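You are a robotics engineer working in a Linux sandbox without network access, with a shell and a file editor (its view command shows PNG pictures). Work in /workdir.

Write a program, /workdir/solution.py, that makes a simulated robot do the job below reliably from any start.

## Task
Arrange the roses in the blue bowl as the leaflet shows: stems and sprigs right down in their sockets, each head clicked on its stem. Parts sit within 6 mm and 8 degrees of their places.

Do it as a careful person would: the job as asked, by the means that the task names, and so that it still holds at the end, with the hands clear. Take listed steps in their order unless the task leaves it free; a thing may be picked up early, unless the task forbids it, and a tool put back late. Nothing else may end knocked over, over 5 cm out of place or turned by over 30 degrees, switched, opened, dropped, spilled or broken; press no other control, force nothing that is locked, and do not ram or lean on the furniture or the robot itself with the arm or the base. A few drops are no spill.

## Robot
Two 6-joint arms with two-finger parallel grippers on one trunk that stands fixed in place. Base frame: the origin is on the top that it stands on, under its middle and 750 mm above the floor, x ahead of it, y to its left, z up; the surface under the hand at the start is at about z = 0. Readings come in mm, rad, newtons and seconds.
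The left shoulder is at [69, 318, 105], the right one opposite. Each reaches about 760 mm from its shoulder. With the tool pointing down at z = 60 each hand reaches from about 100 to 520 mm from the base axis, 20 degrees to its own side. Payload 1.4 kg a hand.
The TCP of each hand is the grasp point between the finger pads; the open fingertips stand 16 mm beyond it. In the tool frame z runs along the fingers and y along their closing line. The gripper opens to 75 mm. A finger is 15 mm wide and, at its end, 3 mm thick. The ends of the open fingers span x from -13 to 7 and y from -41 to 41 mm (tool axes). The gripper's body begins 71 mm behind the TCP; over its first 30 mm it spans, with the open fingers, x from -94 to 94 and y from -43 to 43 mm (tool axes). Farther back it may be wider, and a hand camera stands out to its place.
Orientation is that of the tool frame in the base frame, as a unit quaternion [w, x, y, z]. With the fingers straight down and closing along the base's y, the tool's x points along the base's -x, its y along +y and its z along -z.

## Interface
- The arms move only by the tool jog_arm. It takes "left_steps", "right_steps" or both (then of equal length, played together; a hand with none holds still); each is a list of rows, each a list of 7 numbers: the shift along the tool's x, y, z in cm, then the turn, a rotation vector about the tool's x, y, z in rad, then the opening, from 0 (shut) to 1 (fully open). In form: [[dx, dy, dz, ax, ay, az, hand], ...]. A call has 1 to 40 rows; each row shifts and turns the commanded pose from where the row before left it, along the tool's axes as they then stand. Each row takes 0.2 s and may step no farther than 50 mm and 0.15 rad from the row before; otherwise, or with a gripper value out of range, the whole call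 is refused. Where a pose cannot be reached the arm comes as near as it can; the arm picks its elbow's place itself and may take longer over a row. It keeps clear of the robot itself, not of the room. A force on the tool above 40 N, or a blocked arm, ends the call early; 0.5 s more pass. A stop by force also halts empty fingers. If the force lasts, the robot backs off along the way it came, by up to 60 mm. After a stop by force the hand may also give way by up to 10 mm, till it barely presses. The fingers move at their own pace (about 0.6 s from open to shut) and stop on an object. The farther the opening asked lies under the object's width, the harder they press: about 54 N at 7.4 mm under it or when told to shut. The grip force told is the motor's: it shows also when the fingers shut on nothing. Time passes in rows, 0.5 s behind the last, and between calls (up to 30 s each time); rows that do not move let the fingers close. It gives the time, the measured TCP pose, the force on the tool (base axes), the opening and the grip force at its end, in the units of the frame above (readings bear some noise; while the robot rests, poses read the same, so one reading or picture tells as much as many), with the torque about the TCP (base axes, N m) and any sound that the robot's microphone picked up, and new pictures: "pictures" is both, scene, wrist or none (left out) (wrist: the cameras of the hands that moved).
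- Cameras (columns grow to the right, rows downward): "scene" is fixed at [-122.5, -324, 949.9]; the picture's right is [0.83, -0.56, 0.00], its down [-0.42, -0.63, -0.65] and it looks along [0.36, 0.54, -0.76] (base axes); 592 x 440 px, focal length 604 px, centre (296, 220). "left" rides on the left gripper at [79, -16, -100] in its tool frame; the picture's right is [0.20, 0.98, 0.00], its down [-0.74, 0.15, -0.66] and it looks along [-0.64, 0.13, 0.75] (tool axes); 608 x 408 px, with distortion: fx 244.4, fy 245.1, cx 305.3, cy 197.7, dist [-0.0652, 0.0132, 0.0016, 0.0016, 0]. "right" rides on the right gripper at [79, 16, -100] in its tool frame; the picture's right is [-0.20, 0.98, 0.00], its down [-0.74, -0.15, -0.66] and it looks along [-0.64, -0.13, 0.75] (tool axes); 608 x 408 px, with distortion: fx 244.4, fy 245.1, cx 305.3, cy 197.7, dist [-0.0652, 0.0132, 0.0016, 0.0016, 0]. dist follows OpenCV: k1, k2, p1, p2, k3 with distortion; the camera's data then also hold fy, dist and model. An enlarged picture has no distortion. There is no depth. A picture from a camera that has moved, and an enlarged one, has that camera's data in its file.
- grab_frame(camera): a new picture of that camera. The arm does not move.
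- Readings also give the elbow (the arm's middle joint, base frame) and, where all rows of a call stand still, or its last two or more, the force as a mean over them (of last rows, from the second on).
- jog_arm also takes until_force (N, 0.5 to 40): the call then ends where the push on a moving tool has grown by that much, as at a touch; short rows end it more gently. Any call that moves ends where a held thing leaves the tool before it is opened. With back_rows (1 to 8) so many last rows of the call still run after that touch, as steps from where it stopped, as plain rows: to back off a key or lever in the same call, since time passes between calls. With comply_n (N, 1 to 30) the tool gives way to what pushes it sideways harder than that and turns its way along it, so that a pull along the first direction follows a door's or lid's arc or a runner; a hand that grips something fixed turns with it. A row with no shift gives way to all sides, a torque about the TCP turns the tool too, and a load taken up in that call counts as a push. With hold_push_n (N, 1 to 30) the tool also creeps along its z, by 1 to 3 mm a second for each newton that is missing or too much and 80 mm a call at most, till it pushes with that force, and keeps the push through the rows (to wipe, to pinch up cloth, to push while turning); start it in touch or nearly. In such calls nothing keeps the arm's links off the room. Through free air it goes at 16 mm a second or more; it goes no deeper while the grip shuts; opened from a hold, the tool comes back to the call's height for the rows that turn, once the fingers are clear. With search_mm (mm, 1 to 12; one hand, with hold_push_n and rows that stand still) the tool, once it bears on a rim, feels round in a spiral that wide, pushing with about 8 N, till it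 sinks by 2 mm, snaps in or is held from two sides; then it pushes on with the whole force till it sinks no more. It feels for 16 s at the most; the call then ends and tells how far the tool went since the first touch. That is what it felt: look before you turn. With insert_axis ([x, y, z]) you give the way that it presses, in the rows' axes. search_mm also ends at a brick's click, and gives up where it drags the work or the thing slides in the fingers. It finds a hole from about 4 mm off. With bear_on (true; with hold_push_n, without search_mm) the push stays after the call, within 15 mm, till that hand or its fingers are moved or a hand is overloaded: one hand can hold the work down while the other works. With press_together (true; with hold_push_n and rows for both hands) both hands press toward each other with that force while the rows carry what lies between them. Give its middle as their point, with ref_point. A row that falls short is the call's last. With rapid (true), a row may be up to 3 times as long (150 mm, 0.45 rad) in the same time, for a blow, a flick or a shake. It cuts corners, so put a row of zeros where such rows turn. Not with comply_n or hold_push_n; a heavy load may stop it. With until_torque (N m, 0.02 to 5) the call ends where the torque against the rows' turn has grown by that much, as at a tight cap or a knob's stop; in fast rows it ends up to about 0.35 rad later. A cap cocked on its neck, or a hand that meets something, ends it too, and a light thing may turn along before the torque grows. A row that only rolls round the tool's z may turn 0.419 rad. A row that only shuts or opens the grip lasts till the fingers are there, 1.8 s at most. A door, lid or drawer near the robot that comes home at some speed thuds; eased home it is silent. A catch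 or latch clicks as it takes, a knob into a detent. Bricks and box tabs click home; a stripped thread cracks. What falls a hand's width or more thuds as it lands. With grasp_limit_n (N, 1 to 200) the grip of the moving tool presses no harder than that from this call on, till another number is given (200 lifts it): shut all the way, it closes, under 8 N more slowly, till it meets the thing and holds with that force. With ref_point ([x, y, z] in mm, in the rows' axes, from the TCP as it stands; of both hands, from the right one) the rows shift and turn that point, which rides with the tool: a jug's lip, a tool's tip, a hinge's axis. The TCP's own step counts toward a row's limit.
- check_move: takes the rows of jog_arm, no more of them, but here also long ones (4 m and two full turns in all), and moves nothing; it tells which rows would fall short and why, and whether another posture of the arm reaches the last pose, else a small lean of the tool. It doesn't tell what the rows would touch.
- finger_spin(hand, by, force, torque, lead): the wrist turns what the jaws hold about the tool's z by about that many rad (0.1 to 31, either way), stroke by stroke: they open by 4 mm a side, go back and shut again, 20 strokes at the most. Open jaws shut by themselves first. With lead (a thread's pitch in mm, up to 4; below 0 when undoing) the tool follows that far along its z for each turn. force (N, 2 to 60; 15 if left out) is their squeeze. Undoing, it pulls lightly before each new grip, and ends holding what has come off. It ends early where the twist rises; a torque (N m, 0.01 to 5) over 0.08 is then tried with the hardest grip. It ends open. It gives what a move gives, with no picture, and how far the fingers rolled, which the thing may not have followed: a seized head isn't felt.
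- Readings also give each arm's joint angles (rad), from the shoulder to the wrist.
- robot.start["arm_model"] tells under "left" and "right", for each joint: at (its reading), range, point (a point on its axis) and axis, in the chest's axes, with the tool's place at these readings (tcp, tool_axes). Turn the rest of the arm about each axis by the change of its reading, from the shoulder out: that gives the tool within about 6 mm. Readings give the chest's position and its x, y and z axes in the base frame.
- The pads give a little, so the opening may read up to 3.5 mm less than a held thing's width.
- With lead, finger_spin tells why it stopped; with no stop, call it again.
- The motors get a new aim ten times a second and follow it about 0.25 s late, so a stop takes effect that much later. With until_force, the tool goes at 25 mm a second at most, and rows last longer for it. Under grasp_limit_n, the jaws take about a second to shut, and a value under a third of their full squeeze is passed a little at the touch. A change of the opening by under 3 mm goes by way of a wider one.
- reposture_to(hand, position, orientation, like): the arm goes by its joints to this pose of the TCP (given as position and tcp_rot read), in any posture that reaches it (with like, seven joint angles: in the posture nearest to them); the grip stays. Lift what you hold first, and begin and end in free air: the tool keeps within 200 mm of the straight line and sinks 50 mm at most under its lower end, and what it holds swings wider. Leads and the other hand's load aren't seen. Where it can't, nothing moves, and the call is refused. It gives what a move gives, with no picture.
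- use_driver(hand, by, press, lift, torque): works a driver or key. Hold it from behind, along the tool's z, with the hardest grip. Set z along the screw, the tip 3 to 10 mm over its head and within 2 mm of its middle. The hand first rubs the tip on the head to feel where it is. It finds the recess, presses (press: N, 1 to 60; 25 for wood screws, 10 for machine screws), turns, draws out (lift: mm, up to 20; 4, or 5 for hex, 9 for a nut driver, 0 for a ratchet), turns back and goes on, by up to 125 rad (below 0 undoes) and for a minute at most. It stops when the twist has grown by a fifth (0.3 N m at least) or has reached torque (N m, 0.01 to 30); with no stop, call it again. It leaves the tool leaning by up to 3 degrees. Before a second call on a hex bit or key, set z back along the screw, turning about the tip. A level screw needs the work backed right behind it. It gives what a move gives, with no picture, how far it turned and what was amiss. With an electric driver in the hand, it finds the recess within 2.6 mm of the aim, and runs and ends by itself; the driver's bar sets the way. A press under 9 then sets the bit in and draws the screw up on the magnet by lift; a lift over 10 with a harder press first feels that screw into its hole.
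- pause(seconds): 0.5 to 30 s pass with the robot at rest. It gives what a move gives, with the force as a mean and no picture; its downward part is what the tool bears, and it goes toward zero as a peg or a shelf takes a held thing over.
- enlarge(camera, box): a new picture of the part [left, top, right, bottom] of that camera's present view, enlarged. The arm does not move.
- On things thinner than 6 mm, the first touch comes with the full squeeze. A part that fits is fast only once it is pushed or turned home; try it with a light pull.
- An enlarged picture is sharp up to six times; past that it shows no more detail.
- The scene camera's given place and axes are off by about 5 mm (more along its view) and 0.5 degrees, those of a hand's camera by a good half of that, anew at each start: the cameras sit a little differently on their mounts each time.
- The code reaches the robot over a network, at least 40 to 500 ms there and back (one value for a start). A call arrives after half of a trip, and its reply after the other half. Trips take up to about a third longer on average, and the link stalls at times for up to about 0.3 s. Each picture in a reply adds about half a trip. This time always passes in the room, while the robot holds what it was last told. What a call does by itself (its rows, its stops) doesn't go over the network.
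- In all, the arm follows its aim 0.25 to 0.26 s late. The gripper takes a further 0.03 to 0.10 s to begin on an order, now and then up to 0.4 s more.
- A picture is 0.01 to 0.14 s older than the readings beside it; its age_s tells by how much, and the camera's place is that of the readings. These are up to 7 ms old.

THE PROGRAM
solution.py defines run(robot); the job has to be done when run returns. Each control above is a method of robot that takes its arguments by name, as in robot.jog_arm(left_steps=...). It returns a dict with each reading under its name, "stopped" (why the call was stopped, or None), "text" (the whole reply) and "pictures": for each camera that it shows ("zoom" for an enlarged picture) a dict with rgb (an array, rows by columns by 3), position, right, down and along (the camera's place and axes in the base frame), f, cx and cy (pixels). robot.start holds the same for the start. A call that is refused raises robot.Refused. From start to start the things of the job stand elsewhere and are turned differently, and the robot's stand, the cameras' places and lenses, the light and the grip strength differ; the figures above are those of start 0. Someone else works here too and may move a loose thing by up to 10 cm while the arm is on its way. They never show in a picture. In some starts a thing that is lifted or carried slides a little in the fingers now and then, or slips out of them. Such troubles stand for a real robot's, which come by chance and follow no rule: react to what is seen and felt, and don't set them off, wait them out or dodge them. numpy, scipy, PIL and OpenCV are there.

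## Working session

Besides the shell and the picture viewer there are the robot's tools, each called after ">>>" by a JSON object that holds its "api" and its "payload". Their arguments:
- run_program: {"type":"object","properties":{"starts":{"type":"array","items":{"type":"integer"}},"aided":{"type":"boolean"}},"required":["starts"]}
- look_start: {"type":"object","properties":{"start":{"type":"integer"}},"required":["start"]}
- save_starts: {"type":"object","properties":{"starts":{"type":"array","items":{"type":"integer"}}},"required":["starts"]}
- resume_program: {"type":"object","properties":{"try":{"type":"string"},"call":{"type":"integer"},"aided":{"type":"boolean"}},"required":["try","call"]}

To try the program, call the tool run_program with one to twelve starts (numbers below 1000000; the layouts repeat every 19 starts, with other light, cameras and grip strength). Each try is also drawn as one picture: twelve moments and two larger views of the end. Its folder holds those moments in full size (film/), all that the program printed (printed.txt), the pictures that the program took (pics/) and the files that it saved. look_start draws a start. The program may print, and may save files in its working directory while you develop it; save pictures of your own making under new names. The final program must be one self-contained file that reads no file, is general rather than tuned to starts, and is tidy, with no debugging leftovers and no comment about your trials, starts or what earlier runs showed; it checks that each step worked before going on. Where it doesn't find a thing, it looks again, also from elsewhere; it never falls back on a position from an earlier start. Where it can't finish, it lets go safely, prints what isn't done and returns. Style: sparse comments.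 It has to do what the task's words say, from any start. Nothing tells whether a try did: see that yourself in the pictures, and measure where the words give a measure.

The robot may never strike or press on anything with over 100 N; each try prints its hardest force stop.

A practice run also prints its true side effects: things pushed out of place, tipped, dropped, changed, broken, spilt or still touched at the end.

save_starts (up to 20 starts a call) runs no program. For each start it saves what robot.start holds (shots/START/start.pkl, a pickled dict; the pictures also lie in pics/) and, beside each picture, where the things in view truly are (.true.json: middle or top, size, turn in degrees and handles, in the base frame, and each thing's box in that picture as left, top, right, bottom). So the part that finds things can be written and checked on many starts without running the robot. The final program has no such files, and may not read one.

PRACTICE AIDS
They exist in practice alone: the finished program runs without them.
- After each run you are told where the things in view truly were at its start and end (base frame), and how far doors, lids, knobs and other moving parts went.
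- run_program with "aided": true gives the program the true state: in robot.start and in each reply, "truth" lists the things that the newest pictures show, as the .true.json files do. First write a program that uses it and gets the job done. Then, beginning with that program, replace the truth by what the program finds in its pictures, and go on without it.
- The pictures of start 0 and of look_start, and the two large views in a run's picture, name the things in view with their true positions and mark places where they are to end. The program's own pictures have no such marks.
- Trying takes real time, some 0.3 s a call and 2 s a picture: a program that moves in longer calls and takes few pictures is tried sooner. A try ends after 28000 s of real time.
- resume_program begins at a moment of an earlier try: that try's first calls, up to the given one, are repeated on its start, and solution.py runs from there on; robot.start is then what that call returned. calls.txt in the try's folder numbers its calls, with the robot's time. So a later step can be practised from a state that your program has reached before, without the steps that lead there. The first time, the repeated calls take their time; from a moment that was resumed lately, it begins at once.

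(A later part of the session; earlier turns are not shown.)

```bash
cd /workdir; cat src/b_arm.py
```

```text
# ---------------------------------------------------------------- arms

class Arm:
    """One arm. Joint angles count from the square posture; 'true' poses come from a calibration by its camera."""

    JOINTS = [0, 1, 3, 4, 5, 6]
    SQUARE = vec(0, 0, 90, 0, 90, 0) * DEG
    AXES = np.array([UP, EY, EY, EY, -UP, EX])
    # joint zeros, sag of the three pitch joints, shift and turn of the base, shift and turn of the camera
    SPREAD = np.r_[vec(1, 1.2, 1.5, 3, 2.5, 3.5, .6, .6, .3) * DEG, 8, 8, 4, vec(.4, .4, .8) * DEG, 2, 2, 2, [.35 * DEG] * 3]
    WIGGLE = .012 * vec(1, 1, -1, 1, 1, 1)
    # a finger in slices, in the tool frame: z, least x, greatest x, half its thickness
    FINGER = ((13, -10, 4, 3), (7, -14, 3, 4), (-1, -21, 2, 5), (-11, -29, 1, 6.5), (-23, -38, -2, 9), (-38, -52, -5, 12), (-57, -85, -7, 14))

    def __init__(self, robot, name):
        self.robot, self.name = robot, name
        model = robot.start['arm_model'][name]
        at, limits, points, axes = (np.array(model[k], float)[self.JOINTS] for k in ('at', 'range', 'point', 'axis'))
        chest = np.array(robot.start['chest position'])
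        T, self.pivots, self.sign = np.eye(4), np.zeros((6, 3)), np.ones(6)
        for i in range(6):
            self.pivots[i] = apply(T, points[i] + chest)
            self.sign[i] = np.sign(T[:3, :3] @ axes[i] @ self.AXES[i])
            T = T @ screw(0, unit(axes[i]) * (self.SQUARE[i] - at[i]), points[i] + chest)
        self.tool = frame(np.array([-UP, EY, EX]).T, apply(T, model['tcp'] + chest))
        self.pivots[:, 1] = self.tool[1, 3] = self.pivots[0, 1]
        self.pivots[4:, 2] = self.pivots[3, 2]
        self.limits = np.sort((limits - self.SQUARE[:, None]) * self.sign[:, None], axis=1)
        self.params, self.fixes, self.pinched = np.zeros(len(self.SPREAD)), [], []
        self.read(robot.start)
        self.mount = inverse(self.fk(self.q)) @ picture_pose(robot.start['pictures'][name])
        self.aim, self.opening, self.held, self.mate, self.heard = self.q, 75., None, None, ''

    def read(self, reply):
        q = (np.array(reply[self.name + '_joint angles'])[self.JOINTS] - self.SQUARE) * self.sign
        spots = self.fk(q + np.r_[np.zeros((1, 6)), 1e-5 * np.eye(6)])[:, :3, 3]
        self.q = q + np.linalg.pinv((spots[1:] - spots[0]).T / 1e-5) @ (reply[self.name + '_position'] - spots[0])
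        self.width = reply[self.name + '_gripper_width']
        self.force = np.array(reply[self.name + '_wrist_force'])

    def links(self, q):
        T, out = np.eye(4), []
        for i, (axis, pivot) in enumerate(zip(self.AXES, self.pivots)):
            K = np.cross(np.eye(3), axis)
            a = q[..., i, None, None]
            R = np.eye(3) + np.sin(a) * K + (1 - np.cos(a)) * (K @ K)
            T = T @ frame(R, pivot - R @ pivot)
            out.append(T)
        return out

    def fk(self, q):
        return self.links(q)[-1] @ self.tool

    def ik(self, T):
        """Joint angles for tool poses; NaN where the arm is too short."""
        base, shoulder, elbow, wrist, cross = self.pivots[:5]
        D = T @ inverse(self.tool)
        w = D[..., :3, :3] @ cross + D[..., :3, 3] - base
        yaw = np.arctan2(w[..., 1], w[..., 0])
        R = rot(-np.multiply.outer(yaw, UP)) @ D[..., :3, :3]
        pitch = np.arctan2(-R[..., 2, 0], R[..., 0, 0])
        pitch = np.where(pitch < -2, pitch + 2 * np.pi, pitch)
        x = np.hypot(w[..., 0], w[..., 1]) + base[0] - shoulder[0] - (cross - wrist)[0] * np.cos(pitch)
        z = w[..., 2] + base[2] - shoulder[2] + (cross - wrist)[0] * np.sin(pitch)
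        upper, fore = norm(elbow - shoulder), norm(wrist - elbow)
        with np.errstate(invalid='ignore'):
            bend = np.arccos((x * x + z * z - upper ** 2 - fore ** 2) / (2 * upper * fore))
        lift = np.arctan2(x, z) - np.arctan2(fore * np.sin(bend), upper + fore * np.cos(bend))
        bend = bend - np.arctan2((wrist - elbow)[0], (wrist - elbow)[2])
        side = -np.arcsin(np.clip(R[..., 1, 0], -1, 1))
        return np.stack([yaw, lift, bend, pitch - lift - bend, side, np.arctan2(-R[..., 1, 2], R[..., 1, 1])], -1)

    def margin(self, q):
        """How far the joints are from their limits and the elbow from straight, in rad."""
        room = np.minimum(q - self.limits[:, 0], self.limits[:, 1] - q).min(-1)
        return np.nan_to_num(np.minimum(room, q[..., 2] + 1.05), nan=-1)

    def bent(self, q, p):
        slant = np.cumsum(q[..., 1:4], -1)
        lever = np.stack([np.sin(slant[..., 0]), np.cos(slant[..., 1] - .24), np.cos(slant[..., 2])], -1)
        extra = np.zeros(np.broadcast_shapes(q.shape, p[..., :6].shape))
        extra[..., 1:4] = p[..., 6:9] * lever
        return q + p[..., :6] + extra

    def stand(self, p):
        R = rot(p[..., 12:15])
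        return frame(R, self.pivots[0] - R @ self.pivots[0] + p[..., 9:12])

    def true_pose(self, q, p=None):
        p = self.params if p is None else p
        return self.stand(p) @ self.fk(self.bent(q, p))

    def true_mount(self, p=None):
        p = self.params if p is None else p
        return self.mount @ frame(rot(p[..., 18:21]), p[..., 15:18])

    def joints_for(self, T):
        goal = self.ik(inverse(self.stand(self.params)) @ T)
        q = goal - self.params[:6]
        for _ in range(2):
            q = q + goal - self.bent(q, self.params)
        return q

    @property
    def pose(self):
        return self.true_pose(self.q)

    @property
    def camera(self):
        return self.pose @ self.true_mount()

    def shows(self, poses, point):
        """Whether a point lies well inside the camera's picture at these tool poses."""
        c = (inverse(poses @ self.true_mount()) @ np.r_[point, 1])[..., :3]
        return (abs(c[..., 0]) < c[..., 2]) & (abs(c[..., 1]) < .73 * c[..., 2])

    def learn(self, camera, pivot, covariance):
        """Adds a measured camera pose (covariance of shift and turn about pivot) and fits the calibration anew."""
        self.fixes.append((self.q, camera, pivot, covariance + np.diag(vec(*[.35] * 3, *[.12 * DEG] * 3) ** 2)))
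        del self.fixes[10:-30]
        self.calibrate()

    def calibrate(self):
        q, cameras, pivots, covariances = (np.array(x) for x in zip(*self.fixes))
        weights = np.linalg.inv(np.linalg.cholesky(covariances))
        n = len(self.SPREAD)
        for _ in range(3):
            p = self.params + np.r_[np.zeros((1, n)), 1e-3 * np.diag(self.SPREAD)]
            E = self.true_pose(q, p[:, None]) @ self.true_mount(p[:, None]) @ inverse(cameras)
            shift = (E[..., :3, :3] @ pivots[..., None])[..., 0] + E[..., :3, 3] - pivots
            r = (weights @ np.concatenate([shift, rotvec(E[..., :3, :3])], -1)[..., None])[..., 0]
            r = r / np.sqrt(1 + dot(r[0], r[0]) / 40)[:, None] ** (len(q) > 3)
            r = np.c_[r.reshape(n + 1, -1), p / self.SPREAD]
            if self.pinched:
                r = np.c_[r, self.true_mount(p)[:, 1] @ np.r_[np.median(self.pinched, axis=0), 1] / .4]
            self.params = self.params - np.linalg.lstsq((r[1:] - r[0]).T / 1e-3, r[0], rcond=None)[0] * self.SPREAD

    def shape(self, opening):
        """Capsules round the links in the square posture: [(link, capsules)], the fingers first."""
        base, shoulder, elbow, wrist = self.pivots[:4]
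        lens = self.mount[:3, 3] + vec(3, 0, -10)
        fingers = [capsule(vec(a, y, z), vec(b, y, z), r) for z, a, b, r in self.FINGER for y in vec(1, -1) * (opening / 2 + r)]
        hand = [capsule(vec(-80, y, -78), vec(-14, y, -78), 20) for y in (-22, 22)]
        hand += [capsule(vec(-44, 0, -105), vec(-44, 0, -170), 31), capsule(vec(-10, 0, -122), lens, 8), capsule(lens, lens, 19)]
        joint = [capsule(vec(-85, 0, -166), vec(-112, 0, -166), 35), capsule(vec(-44, 0, -205), vec(-44, 0, -240), 37)]
        stand = [capsule(base + vec(x, -85, -22), base + vec(x, 85, -22), 25) for x in (-18, 18)] + [capsule(base, base + 44 * UP, 54)]
        fingers, hand, joint = (moved_capsules(self.tool, np.array(c)) for c in (fingers, hand, joint))
        return [(5, fingers), (5, hand), (3, joint), (2, capsule(elbow + 30 * UP, wrist, 40)[None]),
                (1, capsule(shoulder, elbow, 42)[None]), (6, np.array(stand))]

    def frames(self, q):
        stand = self.stand(self.params)
        return [stand @ T for T in self.links(self.bent(q, self.params))] + [stand]

    def body(self, q=None, opening=None):
        frames = self.frames(self.q if q is None else q)
        return np.concatenate([moved_capsules(frames[i], c) for i, c in self.shape(self.width if opening is None else opening)])

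    def rows(self, path):
        T = self.fk(np.array([self.aim, *path]))
        D = inverse(T[:-1]) @ T[1:]
        return {self.name + '_steps': np.c_[D[:, :3, 3] / 10, rotvec(D[:, :3, :3]), np.full(len(D), self.opening / 75)].tolist()}

    def play(self, path, **options):
        """Commands joint angles, one set a row."""
        for k in range(0, len(path), 40):
            chunk = path[k:k + 40]
            reply = self.robot.jog_arm(**self.rows(chunk), **options)
            self.read(reply)
            self.mate.read(reply)
            self.heard += ' ' + str(reply.get('heard', ''))
            self.aim = chunk[-1]
            if reply['stopped'] or 'out of reach' in reply['text']:
                self.aim = self.q
                raise Trouble('the %s arm was stopped: %s' % (self.name, reply['stopped'] or 'out of reach'))

    def can_play(self, path):
        return 'fall short' not in self.robot.check_move(**self.rows(path[:40]))['text']

    def between(self, a, b, pace=1.):
        T = self.fk(a + np.linspace(0, 1, 9)[:, None] * (b - a))
        D = inverse(T[:-1]) @ T[1:]
        size = max(norm(D[:, :3, 3], axis=1).max() / 45, norm(rotvec(D[:, :3, :3]), axis=1).max() / .135)
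        n = int(8 * size / pace) + 1
        return list(a + np.arange(1, n + 1)[:, None] / n * (b - a))

    def straight(self, T, step):
        """Joint angles along a straight line from the commanded pose to T."""
        start = self.true_pose(self.aim)
        shift, turn = T[:3, 3] - start[:3, 3], rotvec(T[:3, :3] @ start[:3, :3].T)
        n = int(max(norm(shift) / step, norm(turn) / .08)) + 1
        u = np.arange(1, n + 1)[:, None] / n
        path = self.joints_for(frame(rot(turn * u) @ start[:3, :3], start[:3, 3] + shift * u))
        if self.margin(path).min() < 0:
            raise Trouble('the %s arm cannot reach along the way' % self.name)
        return list(path)

    def wiggle(self, q, rows=6):
        """Rows that shake the joints out of their friction, so that they come to rest on q."""
        return [q + self.WIGGLE * (-1) ** k * (1 - k / rows) for k in range(rows)] + [q]

    def grip(self, opening, **options):
        self.opening = float(np.clip(opening, 0, 75))
        self.play([self.aim], **options)
```

```bash
cd /workdir; cat src/c_view.py
```

```text
# ---------------------------------------------------------------- pictures

def picture_pose(picture):
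    R = Rotation.from_matrix(np.c_[picture['right'], picture['down'], picture['along']]).as_matrix()
    return frame(R, picture['position'])


class View:
    """An undistorted picture with its camera's true pose, and maps of the colours that matter."""

    def __init__(self, picture, pose, gains=1.):
        self.rgb, self.f, self.pose, self.gains = picture['rgb'], picture['f'], pose, gains
        self.centre = vec(picture['cx'], picture['cy']) - .5
        self.size = vec(*self.rgb.shape[1::-1])
        self.screens, self.arm = MAST, None

    @property
    def eye(self):
        return self.pose[:3, 3]

    def pixel(self, points, pose=None):
        pose = self.pose if pose is None else pose
        c = (points - pose[:3, 3]) @ pose[:3, :3]
        return self.f * c[..., :2] / np.maximum(c[..., 2:], 1) + self.centre

    def scale(self, points):
        return self.f / np.maximum((points - self.eye) @ self.pose[:3, 2], 1)

    def ray(self, pixels):
        xy = (pixels - self.centre) / self.f
        return unit(xy @ self.pose[:3, :2].T + self.pose[:3, 2])

    def on_level(self, pixels, z):
        d = self.ray(pixels)
        return self.eye + d * ((z - self.eye[2]) / d[..., 2])[..., None]

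    def contains(self, pixels, border=2):
        return np.all((pixels > border) & (pixels < self.size - 1 - border), axis=-1)

    def sees(self, points):
        return self.contains(self.pixel(points)) & ~screened(points, self.eye, self.screens).any(1)

    def sample(self, image, pixels):
        return map_coordinates(image, [pixels[..., 1], pixels[..., 0]], order=1, mode='nearest')

    @cached_property
    def planes(self):
        r, g, b = cv2.split(cv2.GaussianBlur(self.rgb.astype(np.float32), (0, 0), .6) * np.float32(self.gains))
        return r, g, b, r + g + b + 30

    @cached_property
    def red(self):
        r, g, b, total = self.planes
        return np.clip((r - np.maximum(g, b)) / total * 4 - .3, 0, 1)

    @cached_property
    def green(self):
        r, g, b, total = self.planes
        return np.clip((g - np.maximum(r, b)) / total * 7, 0, 1)

    @cached_property
    def blue(self):
        r, g, b, total = self.planes
        return np.clip((b - r) / total * 5 - .2, 0, 1)

    @cached_property
    def white(self):
        r, g, b, total = self.planes
        return np.minimum(np.minimum(r, g), b) / 160

    @cached_property
    def light(self):
        return np.log(self.planes[3])

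    @cached_property
    def dark(self):
        return -self.light

    def edges(self, points, outward, tangents, maps, reach, least=.12):
        """Looks along each outline point's normal, reach mm either way, for the fall of its colour map."""
        at = self.pixel(points)
        n = unit((self.pixel(points + .1 * tangents) - at)[:, ::-1] * [1, -1])
        n *= np.sign(dot(n, self.pixel(points + .1 * outward) - at))[:, None]
        span = max(reach * np.median(self.scale(points)), 2)
        step = max(.5, span / 20)
        offsets = np.arange(-span - 3 * step, span + 3.1 * step, step)
        probes = at[:, None] + offsets[:, None] * n[:, None]
        profile = np.zeros(probes.shape[:2])
        for name in set(maps):
            profile[maps == name] = self.sample(getattr(self, name), probes[maps == name])
        blur = max(.8, span / 8) / step
        fall = -2.5 * blur * gaussian_filter1d(profile, blur, axis=1, order=1, mode='nearest')
        k = np.argmax((fall * np.exp(-.5 * (offsets / span) ** 2))[:, 1:-1], 1) + 1
        a, b, c = (fall[np.arange(len(k)), k + j] for j in (-1, 0, 1))
        d = offsets[k] + step * np.clip((a - c) / (2 * np.minimum(a - 2 * b + c, -1e-9)), -1, 1)
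        good = (b > least) & (abs(d) < span) & self.contains(at, span / 2 + 2)
        return at + n * d[:, None], n, good * np.clip(b / .4, 0, 1)


# ---------------------------------------------------------------- the bowl

Socket = namedtuple('Socket', 'colour line radius bore')
BOARD_Z, RIM_Z, RIM_OUT, RIM_IN = 8., 78.6, 62., 57.8
BOWL_MIDDLE = vec(0, 0, 85)


def bowl_sockets():
    """The sockets in the bowl's own frame; each line starts at the mouth and points out of it."""
    rings = (('red', 16.2, 96.8, 12, 6.08, 3.85, 0), ('white', 42., 93.8, 30, 6.45, 4.1, 60), ('green', 44.9, 93.8, 30, 5.15, 3.1, 0))
    return [Socket(colour, Line(out * spread + z * UP, out * np.sin(lean * DEG) + UP * np.cos(lean * DEG)), radius, bore)
            for colour, spread, z, lean, radius, bore, first in rings for out in heading((first + vec(0, 120, 240)) * DEG)]


SOCKETS = bowl_sockets()
TUBES = np.array([capsule(s.line.at(-2), s.line.at(-40), s.radius + .7) for s in SOCKETS])


def bowl_outline(eye):
    """The visible edges of the bowl, in its own frame: points, outward normals, tangents and colour maps."""
    pieces = []

    def add(points, outward, tangents, colour, keep, tube=-1):
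        n = len(points)
        pieces.append([np.broadcast_to(x, (n, 3))[keep] for x in (points, outward, tangents)]
                      + [np.full(n, x)[keep] for x in (colour, tube)])

    def over_rim(points):
        sight = unit(eye - points)
        return norm((points + sight * ((RIM_Z - points[:, 2:]) / sight[:, 2:]))[:, :2], axis=1)

    out = heading(np.arange(0, 360, 4) * DEG)
    along = np.cross(UP, out)
    sight = unit(eye - out * RIM_OUT - RIM_Z * UP)
    add(out * RIM_OUT + RIM_Z * UP, out, along, 'blue', dot(sight, out) < .45 * abs(sight[:, 2]))
    add(out * RIM_IN + RIM_Z * UP, -out, along, 'blue', (dot(sight, out) > 0) & (sight[:, 2] > .1))
    foot = out * 45.7 + 11.4 * UP
    add(foot, out, along, 'blue', (over_rim(foot) > RIM_OUT + 6) & (dot(eye - foot, out) > 0))
    ring = heading(np.arange(16) * np.pi / 8)[:, :2]
    for i, (colour, line, radius, bore) in enumerate(SOCKETS):
        out = ring @ normals(line.axis)
        along, sight = np.cross(line.axis, out), unit(eye - line.foot)
        top = sight @ line.axis
        add(line.foot + out * radius, out, along, colour, (out @ sight < 0) & (top > -.05), i)
        add(line.foot + out * bore, -out, along, 'light', (out @ sight > 0) & (top > .4), i)
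        toward = across(eye - line.foot, line.axis)
        k = min(radius / norm(toward), 1)
        for sign in (1, -1):
            side = sign * np.cross(line.axis, unit(toward)) * np.sqrt(1 - k * k) + unit(toward) * k
            points = line.at(-np.linspace(2, 23, 8)) + side * radius
            add(points, side, line.axis, colour, ((points[:, 2] > RIM_Z) | (over_rim(points) < RIM_IN - 1)) & (top < .95), i)
    points, outward, tangents, maps, tube = (np.concatenate(x) for x in zip(*pieces))
    keep = ~(screened(points, eye, TUBES) & (tube[:, None] != np.arange(9))).any(1)
    return points[keep], outward[keep], tangents[keep], maps[keep]


def placed_outline(view, bowl):
    points, outward, tangents, maps = bowl_outline(apply(inverse(bowl), view.eye))
    return apply(bowl, points), outward @ bowl[:3, :3].T, tangents @ bowl[:3, :3].T, maps


def match_bowl(view, bowl, reach):
    """The picture shift that lays the bowl's outline best on its colours, and its score."""
    points, outward, _, maps = placed_outline(view, bowl)
    scale = view.scale(apply(bowl, BOWL_MIDDLE))
    shrink = min(1, .8 / scale)
    n = int(reach * scale * shrink) + 1
    score = np.zeros((2 * n + 1, 2 * n + 1), np.float32)
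    for name, weight in (('red', 1), ('green', 1), ('blue', 1), ('white', .7)):
        image = np.pad(cv2.resize(getattr(view, name), None, fx=shrink, fy=shrink, interpolation=cv2.INTER_AREA), 2 * n, 'edge')
        image = cv2.GaussianBlur(image, (0, 0), .8)
        for sign in (1, -1):
            at = (view.pixel((points - 2 * sign * outward)[maps == name]) + .5) * shrink + n
            for x, y in np.clip(at, 0, vec(*image.shape[::-1]) - 2 * n - 1).astype(int):
                score += sign * weight * image[y:y + 2 * n + 1, x:x + 2 * n + 1]
    return score.max(), (vec(*np.unravel_index(score.argmax(), score.shape)[::-1]) - n) / shrink


def swing_to_bowl(view, bowl, reach):
    """Turns a roughly known camera till the bowl lies where the picture shows it."""
    middle, start, tries = apply(bowl, BOWL_MIDDLE), view.pose, []
    sight = unit(middle - view.eye)
    for roll in (-.09, -.045, 0, .045, .09):
        for nearer in (-12, 0, 12):
            view.pose = screw(sight * nearer, sight * roll, start[:3, 3]) @ start
            tries.append((*match_bowl(view, bowl, reach), view.pose))
    _, shift, view.pose = max(tries, key=lambda t: t[0])
    at = view.pixel(middle)
    view.pose = screw(0, turn_onto(view.ray(at + shift), view.ray(at)), view.eye) @ view.pose


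def blue_spots(view):
    """Places on the table that may be the bowl's middle, the bluest first."""
    x, y = np.meshgrid(np.arange(100, 620, 4.), np.arange(-450, 500, 4.))
    grid = np.stack([x, y, np.full(x.shape, 65.)], -1)
    pixels = view.pixel(grid)
    blue = (view.sample(view.blue, pixels) > .6) * view.contains(pixels).astype(np.float32)
    score = cv2.GaussianBlur(blue, (0, 0), 11)
    peaks = (score == maximum_filter(score, 15)) & (score > .04)
    return grid[peaks][np.argsort(-score[peaks])[:4]] + 20 * UP


def place_bowl(view, spot):
    """The upright pose near a spot in which the bowl best matches the view."""
    bowl = frame(p=spot * [1, 1, 0])
    for reach, turns in ((36, range(0, 120, 12)), (6, range(-8, 9, 2))):
        tries = [bowl @ frame(rot(UP * turn * DEG)) for turn in turns]
        (_, shift), bowl = max(((match_bowl(view, b, reach), b) for b in tries), key=lambda t: t[0][0])
        middle = apply(bowl, BOWL_MIDDLE)
        bowl = screw(view.on_level(view.pixel(middle) + shift, middle[2]) - middle) @ bowl
    return bowl


def register(view, bowl, reaches=(2.5, 1.5, 1), spread=(3, 1.5)):
    """Moves the view's pose till the bowl's edges fit. Gives its covariance about the bowl's middle, or None."""
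    middle, start = apply(bowl, BOWL_MIDDLE), view.pose
    prior = np.diag(np.repeat([spread[0], spread[1] * DEG], 3) ** -2.)
    x = np.zeros(6)
    for reach in reaches:
        outline = placed_outline(view, bowl)
        seen = view.sees(outline[0])
        if seen.sum() < 40:
            view.pose = start
            return None
        points, outward, tangents, maps = (a[seen] for a in outline)
        found, n, strength = view.edges(points, outward, tangents, maps, reach)
        scale = view.scale(points)
        for _ in range(3):
            r = np.array([dot(view.pixel(points, screw(y[:3], y[3:], middle) @ start) - found, n) / scale
                          for y in x + np.r_[np.zeros((1, 6)), 1e-4 * np.eye(6)]])
            J, r = (r[1:] - r[0]).T / 1e-4, r[0]
            w = strength / (1 + (r / (reach / 4)) ** 2) / .6 ** 2
            information = J.T @ (J * w[:, None]) + prior
            x = x - np.linalg.solve(information, J.T @ (w * r) + prior @ x)
        view.pose = screw(x[:3], x[3:], middle) @ start
    fits = (strength > 0) & (abs(r) < np.maximum(.35, .8 / scale))
    if fits.mean() < .5 or fits.sum() < 40:
        view.pose = start
        return None
    return np.linalg.inv(information - .99 * prior)


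# ---------------------------------------------------------------- rods

def trace_rod(view, line, radius, span, reach, colour='green', swing=None):
    """Finds a rod near the line, between two distances along it.

    Gives a mark (distance along, side direction, offset that way, error) for each end of the stretch seen, or none.
    """
    s = np.linspace(*span, 25)
    points = line.at(s)
    side = unit(np.cross(line.axis, view.eye - line.foot))
    seen = view.sees(points)
    if seen.sum() < 6:
        return []
    s, points = s[seen], points[seen]
    step = .25
    offsets = np.arange(-reach - radius - 2, reach + radius + 2.01, step)
    strip = view.sample(getattr(view, colour), view.pixel(points[:, None] + offsets[:, None] * side))
    blur = max(.35, .8 / np.median(view.scale(points))) / step
    slope = 2.5 * blur * gaussian_filter1d(strip, blur, axis=1, order=1, mode='nearest')
    k = int(round(radius / step))
    left, right = np.clip(slope[:, :-2 * k], -.2, .4), np.clip(-slope[:, 2 * k:], -.2, .4)
    ridge, middles = (left + right) / 2 + np.minimum(left, right) / 2, offsets[k:-k]
    u = (s - s.mean()) / (s[-1] - s[0])
    swing = min(2 * reach, (swing or .2) * (s[-1] - s[0]))
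    swings = np.arange(-swing, swing + .01, 2 * step)
    index = np.arange(len(middles))[:, None, None] + np.rint(swings[:, None] * u / step).astype(int)
    score = ridge[np.arange(len(s)), np.clip(index, 0, len(middles) - 1)].mean(2)
    liked = score * (1 - .3 * (middles[:, None] / reach) ** 2 - .15 * (swings / swing) ** 2)
    i, j = np.unravel_index(liked.argmax(), liked.shape)
    if score[i, j] < .15:
        return []
    middle = points + np.outer(middles[i] + swings[j] * u, side)
    signs, u2 = np.repeat([1., -1.], len(s)), np.tile(u, 2)
    outward = np.outer(signs, side)
    skin = np.tile(middle, (2, 1)) + outward * radius
    found, n, strength = view.edges(skin, outward, line.axis, np.full(len(skin), colour), .9)
    at = view.pixel(skin)
    r = dot(found - at, n) / dot(view.pixel(skin + side) - at, n)
    J, x = np.c_[np.ones(len(r)), u2, signs], np.zeros(3)
    for _ in range(4):
        w = strength / (1 + ((r - J @ x) / .2) ** 2)
        x = np.linalg.solve(J.T @ (J * w[:, None]) + np.diag([.1, .05, 1]), J.T @ (w * r))
    if min(w[signs > 0].sum(), w[signs < 0].sum()) < .15 * len(s):
        return []
    return [(s[e], side, middles[i] + x[0] + (swings[j] + x[1]) * u[e], .15) for e in (0, -1)]


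def bend_line(line, marks, pivot, spread, tilt, slide):
    """The likeliest line, given marks (distance along, direction, offset, error) and its spreads at the pivot."""
    u, v = normals(line.axis)
    rows, values = list(np.diag(1 / vec(spread, spread, tilt, tilt, slide))), [0] * 5
    for s, side, offset, error in marks:
        rows.append(np.r_[np.kron([1, s - pivot], [side @ u, side @ v]), side @ line.axis] / error)
        values.append(offset / error)
    a, b, c, d, e = np.linalg.lstsq(np.array(rows), np.array(values), rcond=None)[0]
    axis = unit(line.axis + c * u + d * v)
    return Line(line.at(pivot + e) + a * u + b * v - pivot * axis, axis)


def aligned(view, line, marks):
    """The line as this one view's marks would have it."""
    return bend_line(line, marks, np.mean([m[0] for m in marks]), 10, .1 if len(marks) > 1 else 1e-3, 1e-3)


def end_mark(view, line, seen, s, way, reach, radius, colour='green', width=1., error=.4):
    """A mark for the end at s of the rod that shows along the line 'seen'; radius is that of a flat end."""
    sight = unit(line.at(s) - view.eye)
    overhang = way * radius * abs(sight @ line.axis) / norm(np.cross(sight, line.axis))
    t = rod_end(view, seen, s + overhang, way, reach, colour, width)
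    if t is None:
        return []
    direction = unit(across(line.axis, sight))
    return [(s, direction, (seen.at(t - overhang) - line.at(s)) @ direction, error)]


def rod_end(view, line, s, way, reach, colour='green', width=1.):
    """Where, within reach of s, the rod ends in that way (+1 or -1) along the line; None if no end shows."""
    t = s + way * np.arange(-reach - 2, reach + 2.01, .25)
    side = unit(np.cross(line.axis, view.eye - line.foot))
    points = line.at(t)
    if view.sees(points[::4]).mean() < .6:
        return None
    profile = view.sample(getattr(view, colour), view.pixel(points[:, None] + np.outer([-width, 0, width], side))).mean(1)
    fall = -7.5 * gaussian_filter1d(profile, 3, order=1, mode='nearest') * view.contains(view.pixel(points))
    k = np.argmax(fall * (1 - .4 * ((t - s) / (reach + 2)) ** 2))
    return t[k] if fall[k] > .15 and abs(t[k] - s) <= reach else None
```

```bash
cd /workdir; cat src/d_plan.py; cat src/e_find.py
```

```text
# ---------------------------------------------------------------- parts and room to move

Kind = namedtuple('Kind', 'name length grip width depth shape')
# grip: where along it the fingers hold it; depth: how far it slides onto its seat; shape: capsules (from, to, radius)
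STEM = Kind('stem', 122, 95, 6, 28.6, ((3, 119, 3),))
SPRIG = Kind('sprig', 120, 106, 32, 28.6, ((2, 95, 2.5), (104, 104, 16)))
RED = Kind('red head', 44, 28, 49, 9, ((5, 12, 6), (27, 27, 24)))
WHITE = RED._replace(name='white head')
HEADS = (RED, WHITE)
FOLDED = vec(-.45, .25, 1.2, 0, 0)
LEVERS = vec(450, 450, 350, 240, 170, 110)
MAST = np.array([capsule(vec(0, 0, 10), vec(0, 0, 60), 52), capsule(vec(0, 0, 90), vec(-190, 0, 630), 38)])


class Part:
    def __init__(self, kind, line):
        self.kind, self.line = kind, line

    @property
    def upright(self):
        return self.line.axis[2] > .95

    @property
    def spot(self):
        return self.line.at(self.kind.grip)

    def capsules(self):
        return np.array([capsule(self.line.at(a), self.line.at(b), r) for a, b, r in self.kind.shape])

    def moved(self, T):
        return Part(self.kind, self.line.moved(T))


class Room:
    """What an arm must keep clear of. Outside the surveyed box there may be low things, and the leaflet stands behind it."""

    def __init__(self, capsules, box, floor=BOARD_Z):
        self.capsules, self.box, self.floor = np.concatenate([MAST, *capsules]), box, floor

    def gaps(self, centres):
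        x, y, z = np.moveaxis(centres, -1, 0)
        (_, right), (far, left) = self.box
        beside = np.maximum(np.minimum(y - right, left - y), z - 110)
        behind = far + .42 * z - x
        return np.minimum.reduce([capsule_gaps(centres, self.capsules).min(-1), z - self.floor, beside, behind])

    def clearance(self, arm, q, opening, held=None):
        """The least gap for each set of joint angles; all but the fingers and the held part need 6 mm more."""
        frames, read, shape = arm.frames(q), arm.links(q), arm.shape(opening)
        groups = [(i, c, 6 * (k > 0)) for k, (i, c) in enumerate(shape[:4])]
        if held:
            groups.append((5, moved_capsules(arm.tool, held.capsules()), 0))
        gaps = []
        for link, capsules, spare in groups:
            centres, radii = beads(capsules)
            gap = self.gaps(apply(frames[link], centres))
            if link == 5:  # the robot guards itself by the poses that it reads
                gap = np.minimum(gap, capsule_gaps(apply(read[5], centres), np.r_[shape[5][1], MAST]).min(-1))
                gap = np.minimum(gap, capsule_gaps(apply(inverse(read[1]) @ read[5], centres), shape[4][1])[..., 0])
            gaps.append((gap - radii - spare).min(1))
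        return np.min(gaps, axis=0)

    def rate(self, arm, poses, shifts, opening, held=None):
        """How good each tool pose is, together with its shifted copies: above 0 is feasible."""
        q = np.array([arm.joints_for(frame(p=shift) @ poses) for shift in shifts])
        score = np.minimum(arm.margin(q).min(0) * 100 - 4, 20)
        for joints in q:
            alive = score > 0
            if alive.any():
                score[alive] = np.minimum(score[alive], self.clearance(arm, joints[alive], opening, held))
        return score

    def route(self, arm, goal):
        """Way points in joint angles from the arm's place to the goal, or None. Two trees grow toward each other."""
        opening, ends = max(arm.width, arm.opening), np.array([arm.q, goal])
        gaps = self.clearance(arm, ends, opening, arm.held)
        if not gaps[1] > 0:
            LOG('route ends', arm.name, gaps, goal)  #dev
            return None

        def advance(a, b, spare):
            n = int(norm((b - a) * LEVERS) / 14) + 1
            path = a + np.arange(1, n + 1)[:, None] / n * (b - a)
            wanted = np.minimum(spare, (gaps - 2.5 + norm((path[:, None] - ends) * LEVERS, axis=2) * spare / 250).min(1))
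            for k in range(0, n, 12):
                free = self.clearance(arm, path[k:k + 12], opening, arm.held) >= wanted[k:k + 12]
                if not free.all():
                    return (path[k + free.argmin() - 2] if k + free.argmin() > 1 else None), False
            return b, True

        def grow(tree, target, spare):
            way = min(tree, key=lambda w: norm((w[-1] - target) * LEVERS))
            q, arrived = advance(way[-1], target, spare)
            if q is not None:
                tree.append(way + [q])
            return q, arrived

        random, lift = np.random.default_rng(0), vec(0, -1, 0, 0, 0, 0)
        trees = [[ends[0]]], [[ends[1]]]
        for k in range(600):
            spare, side = (18 if k < 300 else 8), k % 2
            target = ends[side] + lift * .12 * (k // 2)
            if k > 9:
                near = trees[side][random.integers(len(trees[side]))][-1]
                target = near + (random.normal(0, 1, 6) + lift * .7) * random.uniform(20, 130) / LEVERS
            if arm.margin(target) < .03:
                continue
            q, _ = grow(trees[side], target, spare)
            if q is not None and grow(trees[1 - side], q, spare)[1]:
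                way, short = trees[0][-1] + trees[1][-1][-2::-1], []
                while len(way) > 1:
                    way = way[next((i for i in range(len(way) - 1, 1, -1) if advance(way[0], way[i], spare)[1]), 1):]
                    short.append(way[0])
                LOG('route', arm.name, gaps, k, len(short)) if k > 9 else 0  #dev
                return short
        LOG('no route', arm.name, gaps, ends)  #dev
        return None


def hand_poses(line, s, tilt, count=24):
    """Tool poses all round a part, with the TCP at s and the fingers tilted from the way to its foot."""
    e = heading(np.arange(count) * 2 * np.pi / count)[:, :2] @ normals(line.axis)
    x = e * np.cos(tilt) - line.axis * np.sin(tilt)
    z = -e * np.sin(tilt) - line.axis * np.cos(tilt)
    return frame(np.stack([x, np.cross(z, x), z], -1), line.at(s))


def aimed_poses(arm, eyes, target):
    """Tool poses, many for each place of the camera, that show the target beside or between the fingers."""
    sight, lens = unit(target - eyes), inverse(arm.true_mount())
    down = unit(across(UP, sight))
    spots = [vec(x, -.4, 1) for x in (-.6, -.3, 0, .3, .6)] + [apply(lens, z * UP) for z in (20, 0, -20)]
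    turns = np.array([rot(UP * roll) @ rot(turn_onto(spot, UP)) for roll in (-1.5, -1, -.6, -.2, .2, .6, 1, 1.5) for spot in spots])
    R = np.stack([np.cross(down, sight), down, sight], -1)
    return frame(R[:, None] @ turns, eyes[:, None]) @ lens


def viewpoint(arm, target, room, quality):
    """The joint angles from which the arm's camera has the best view of the target, and how good that is."""
    a, e, d = (g.ravel() for g in np.meshgrid(np.arange(0, 360, 10) * DEG, vec(-12, -3, 6, 15, 25, 37, 50, 65) * DEG, [230, 290, 350]))
    eyes = target + (heading(a) * np.cos(e)[:, None] + np.outer(np.sin(e), UP)) * d[:, None]
    eyes = eyes[(room.gaps(eyes) > 35) & (norm(eyes - arm.pivots[1], axis=1) < 580)]
    worth = quality(eyes)
    order = np.argsort(-worth)
    best = (-np.inf, None)
    for k in range(0, len(order), 24):
        batch = order[k:k + 24]
        if worth[batch[0]] <= best[0] + .1:
            break
        q = arm.joints_for(aimed_poses(arm, eyes[batch], target))
        score = worth[batch, None] + np.minimum(arm.margin(q) - .25, 0) - .04 * abs(q - arm.q).sum(-1)
        score = np.where(arm.margin(q) > .06, score, -np.inf)
        rows, columns = np.indices(score.shape)[0, :, :6].ravel(), np.argsort(-score, axis=1)[:, :6].ravel()
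        alive = score[rows, columns] > best[0]
        q, score = q[rows, columns][alive], score[rows, columns][alive]
        if len(q):
            folded = np.c_[q[:, :1], np.tile(FOLDED, (len(q), 1))]
            gap = np.min([room.clearance(arm, q + u * (folded - q), 75) for u in (0, .12, .3, .6)], axis=0)
            score = np.where(gap > 14, score + np.minimum(gap - 35, 0) / 40, -np.inf)
            if score.max() > best[0]:
                best = score.max(), q[score.argmax()]
    return best


def openness(eyes, points, blockers, greens):
    """For each eye, the share of the points that it sees, less a part for those with something green behind them."""
    count = len(eyes)
    eyes, points = (x.reshape(-1, 3) for x in np.broadcast_arrays(eyes[:, None], points))
    seen = ~screened(points, eyes, blockers).any(1)
    muddled = screened(points, 2 * points - eyes, greens).any(1)
    return (seen * (1 - .5 * muddled)).reshape(count, -1).mean(1)


# ---------------------------------------------------------------- measuring parts

def fit_rod(views, line, kind, rough):
    """The line of a stem or sprig held over a socket, or None unless both views show it."""
    marks, radius = [], kind.shape[0][2] if kind is STEM else 2.25
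    for view in views:
        found = trace_rod(view, line, radius, (5, 60), 9 if rough else 4)
        if not found:
            return None
        marks += found + end_mark(view, line, aligned(view, line, found), 0, -1, 10 if rough else 5, radius)
    LOG('rod', [(round(m[0]), round(m[2], 2)) for m in marks])  #dev
    return bend_line(line, marks, kind.grip, 3, .06, 3)


def fit_stem_top(views, line):
    """The line of a stem in its socket, from views of its upper end."""
    marks = []
    for view in views:
        found = trace_rod(view, line, 3, (78, 111), 6, swing=.08)
        if found:
            marks += found + end_mark(view, line, aligned(view, line, found), STEM.length, 1, 3, 0, width=.5)
        else:
            return None
    LOG('top', [(round(m[0]), round(m[2], 2)) for m in marks])  #dev
    return bend_line(line, marks, 10, 1.5, .04, 1)


def fit_head(views, line, kind, rough):
    marks = []
    for view in views:
        found = trace_rod(view, line, 5.5, (1, 7), 7 if rough else 3, swing=.1)
        if not found:
            return None
        found = [(4, found[0][1], (found[0][2] + found[1][2]) / 2, .2)]
        marks += found + end_mark(view, line, aligned(view, line, found), 0, -1, 6, 5.5, width=1.5)
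    LOG('neck', [(round(m[0]), round(m[2], 2)) for m in marks])  #dev
    return bend_line(line, marks, kind.grip, 2, .03, 3)


def sight_shift(view, part):
    if part.kind in HEADS:
        return np.zeros(3)
    found = trace_rod(view, part.line, 3 if part.kind is STEM else 2.25, (40, 110 if part.kind is STEM else 80), 8, swing=.08)
    if not found:
        return None
    return aligned(view, part.line, found).at(part.kind.grip) - part.spot
```

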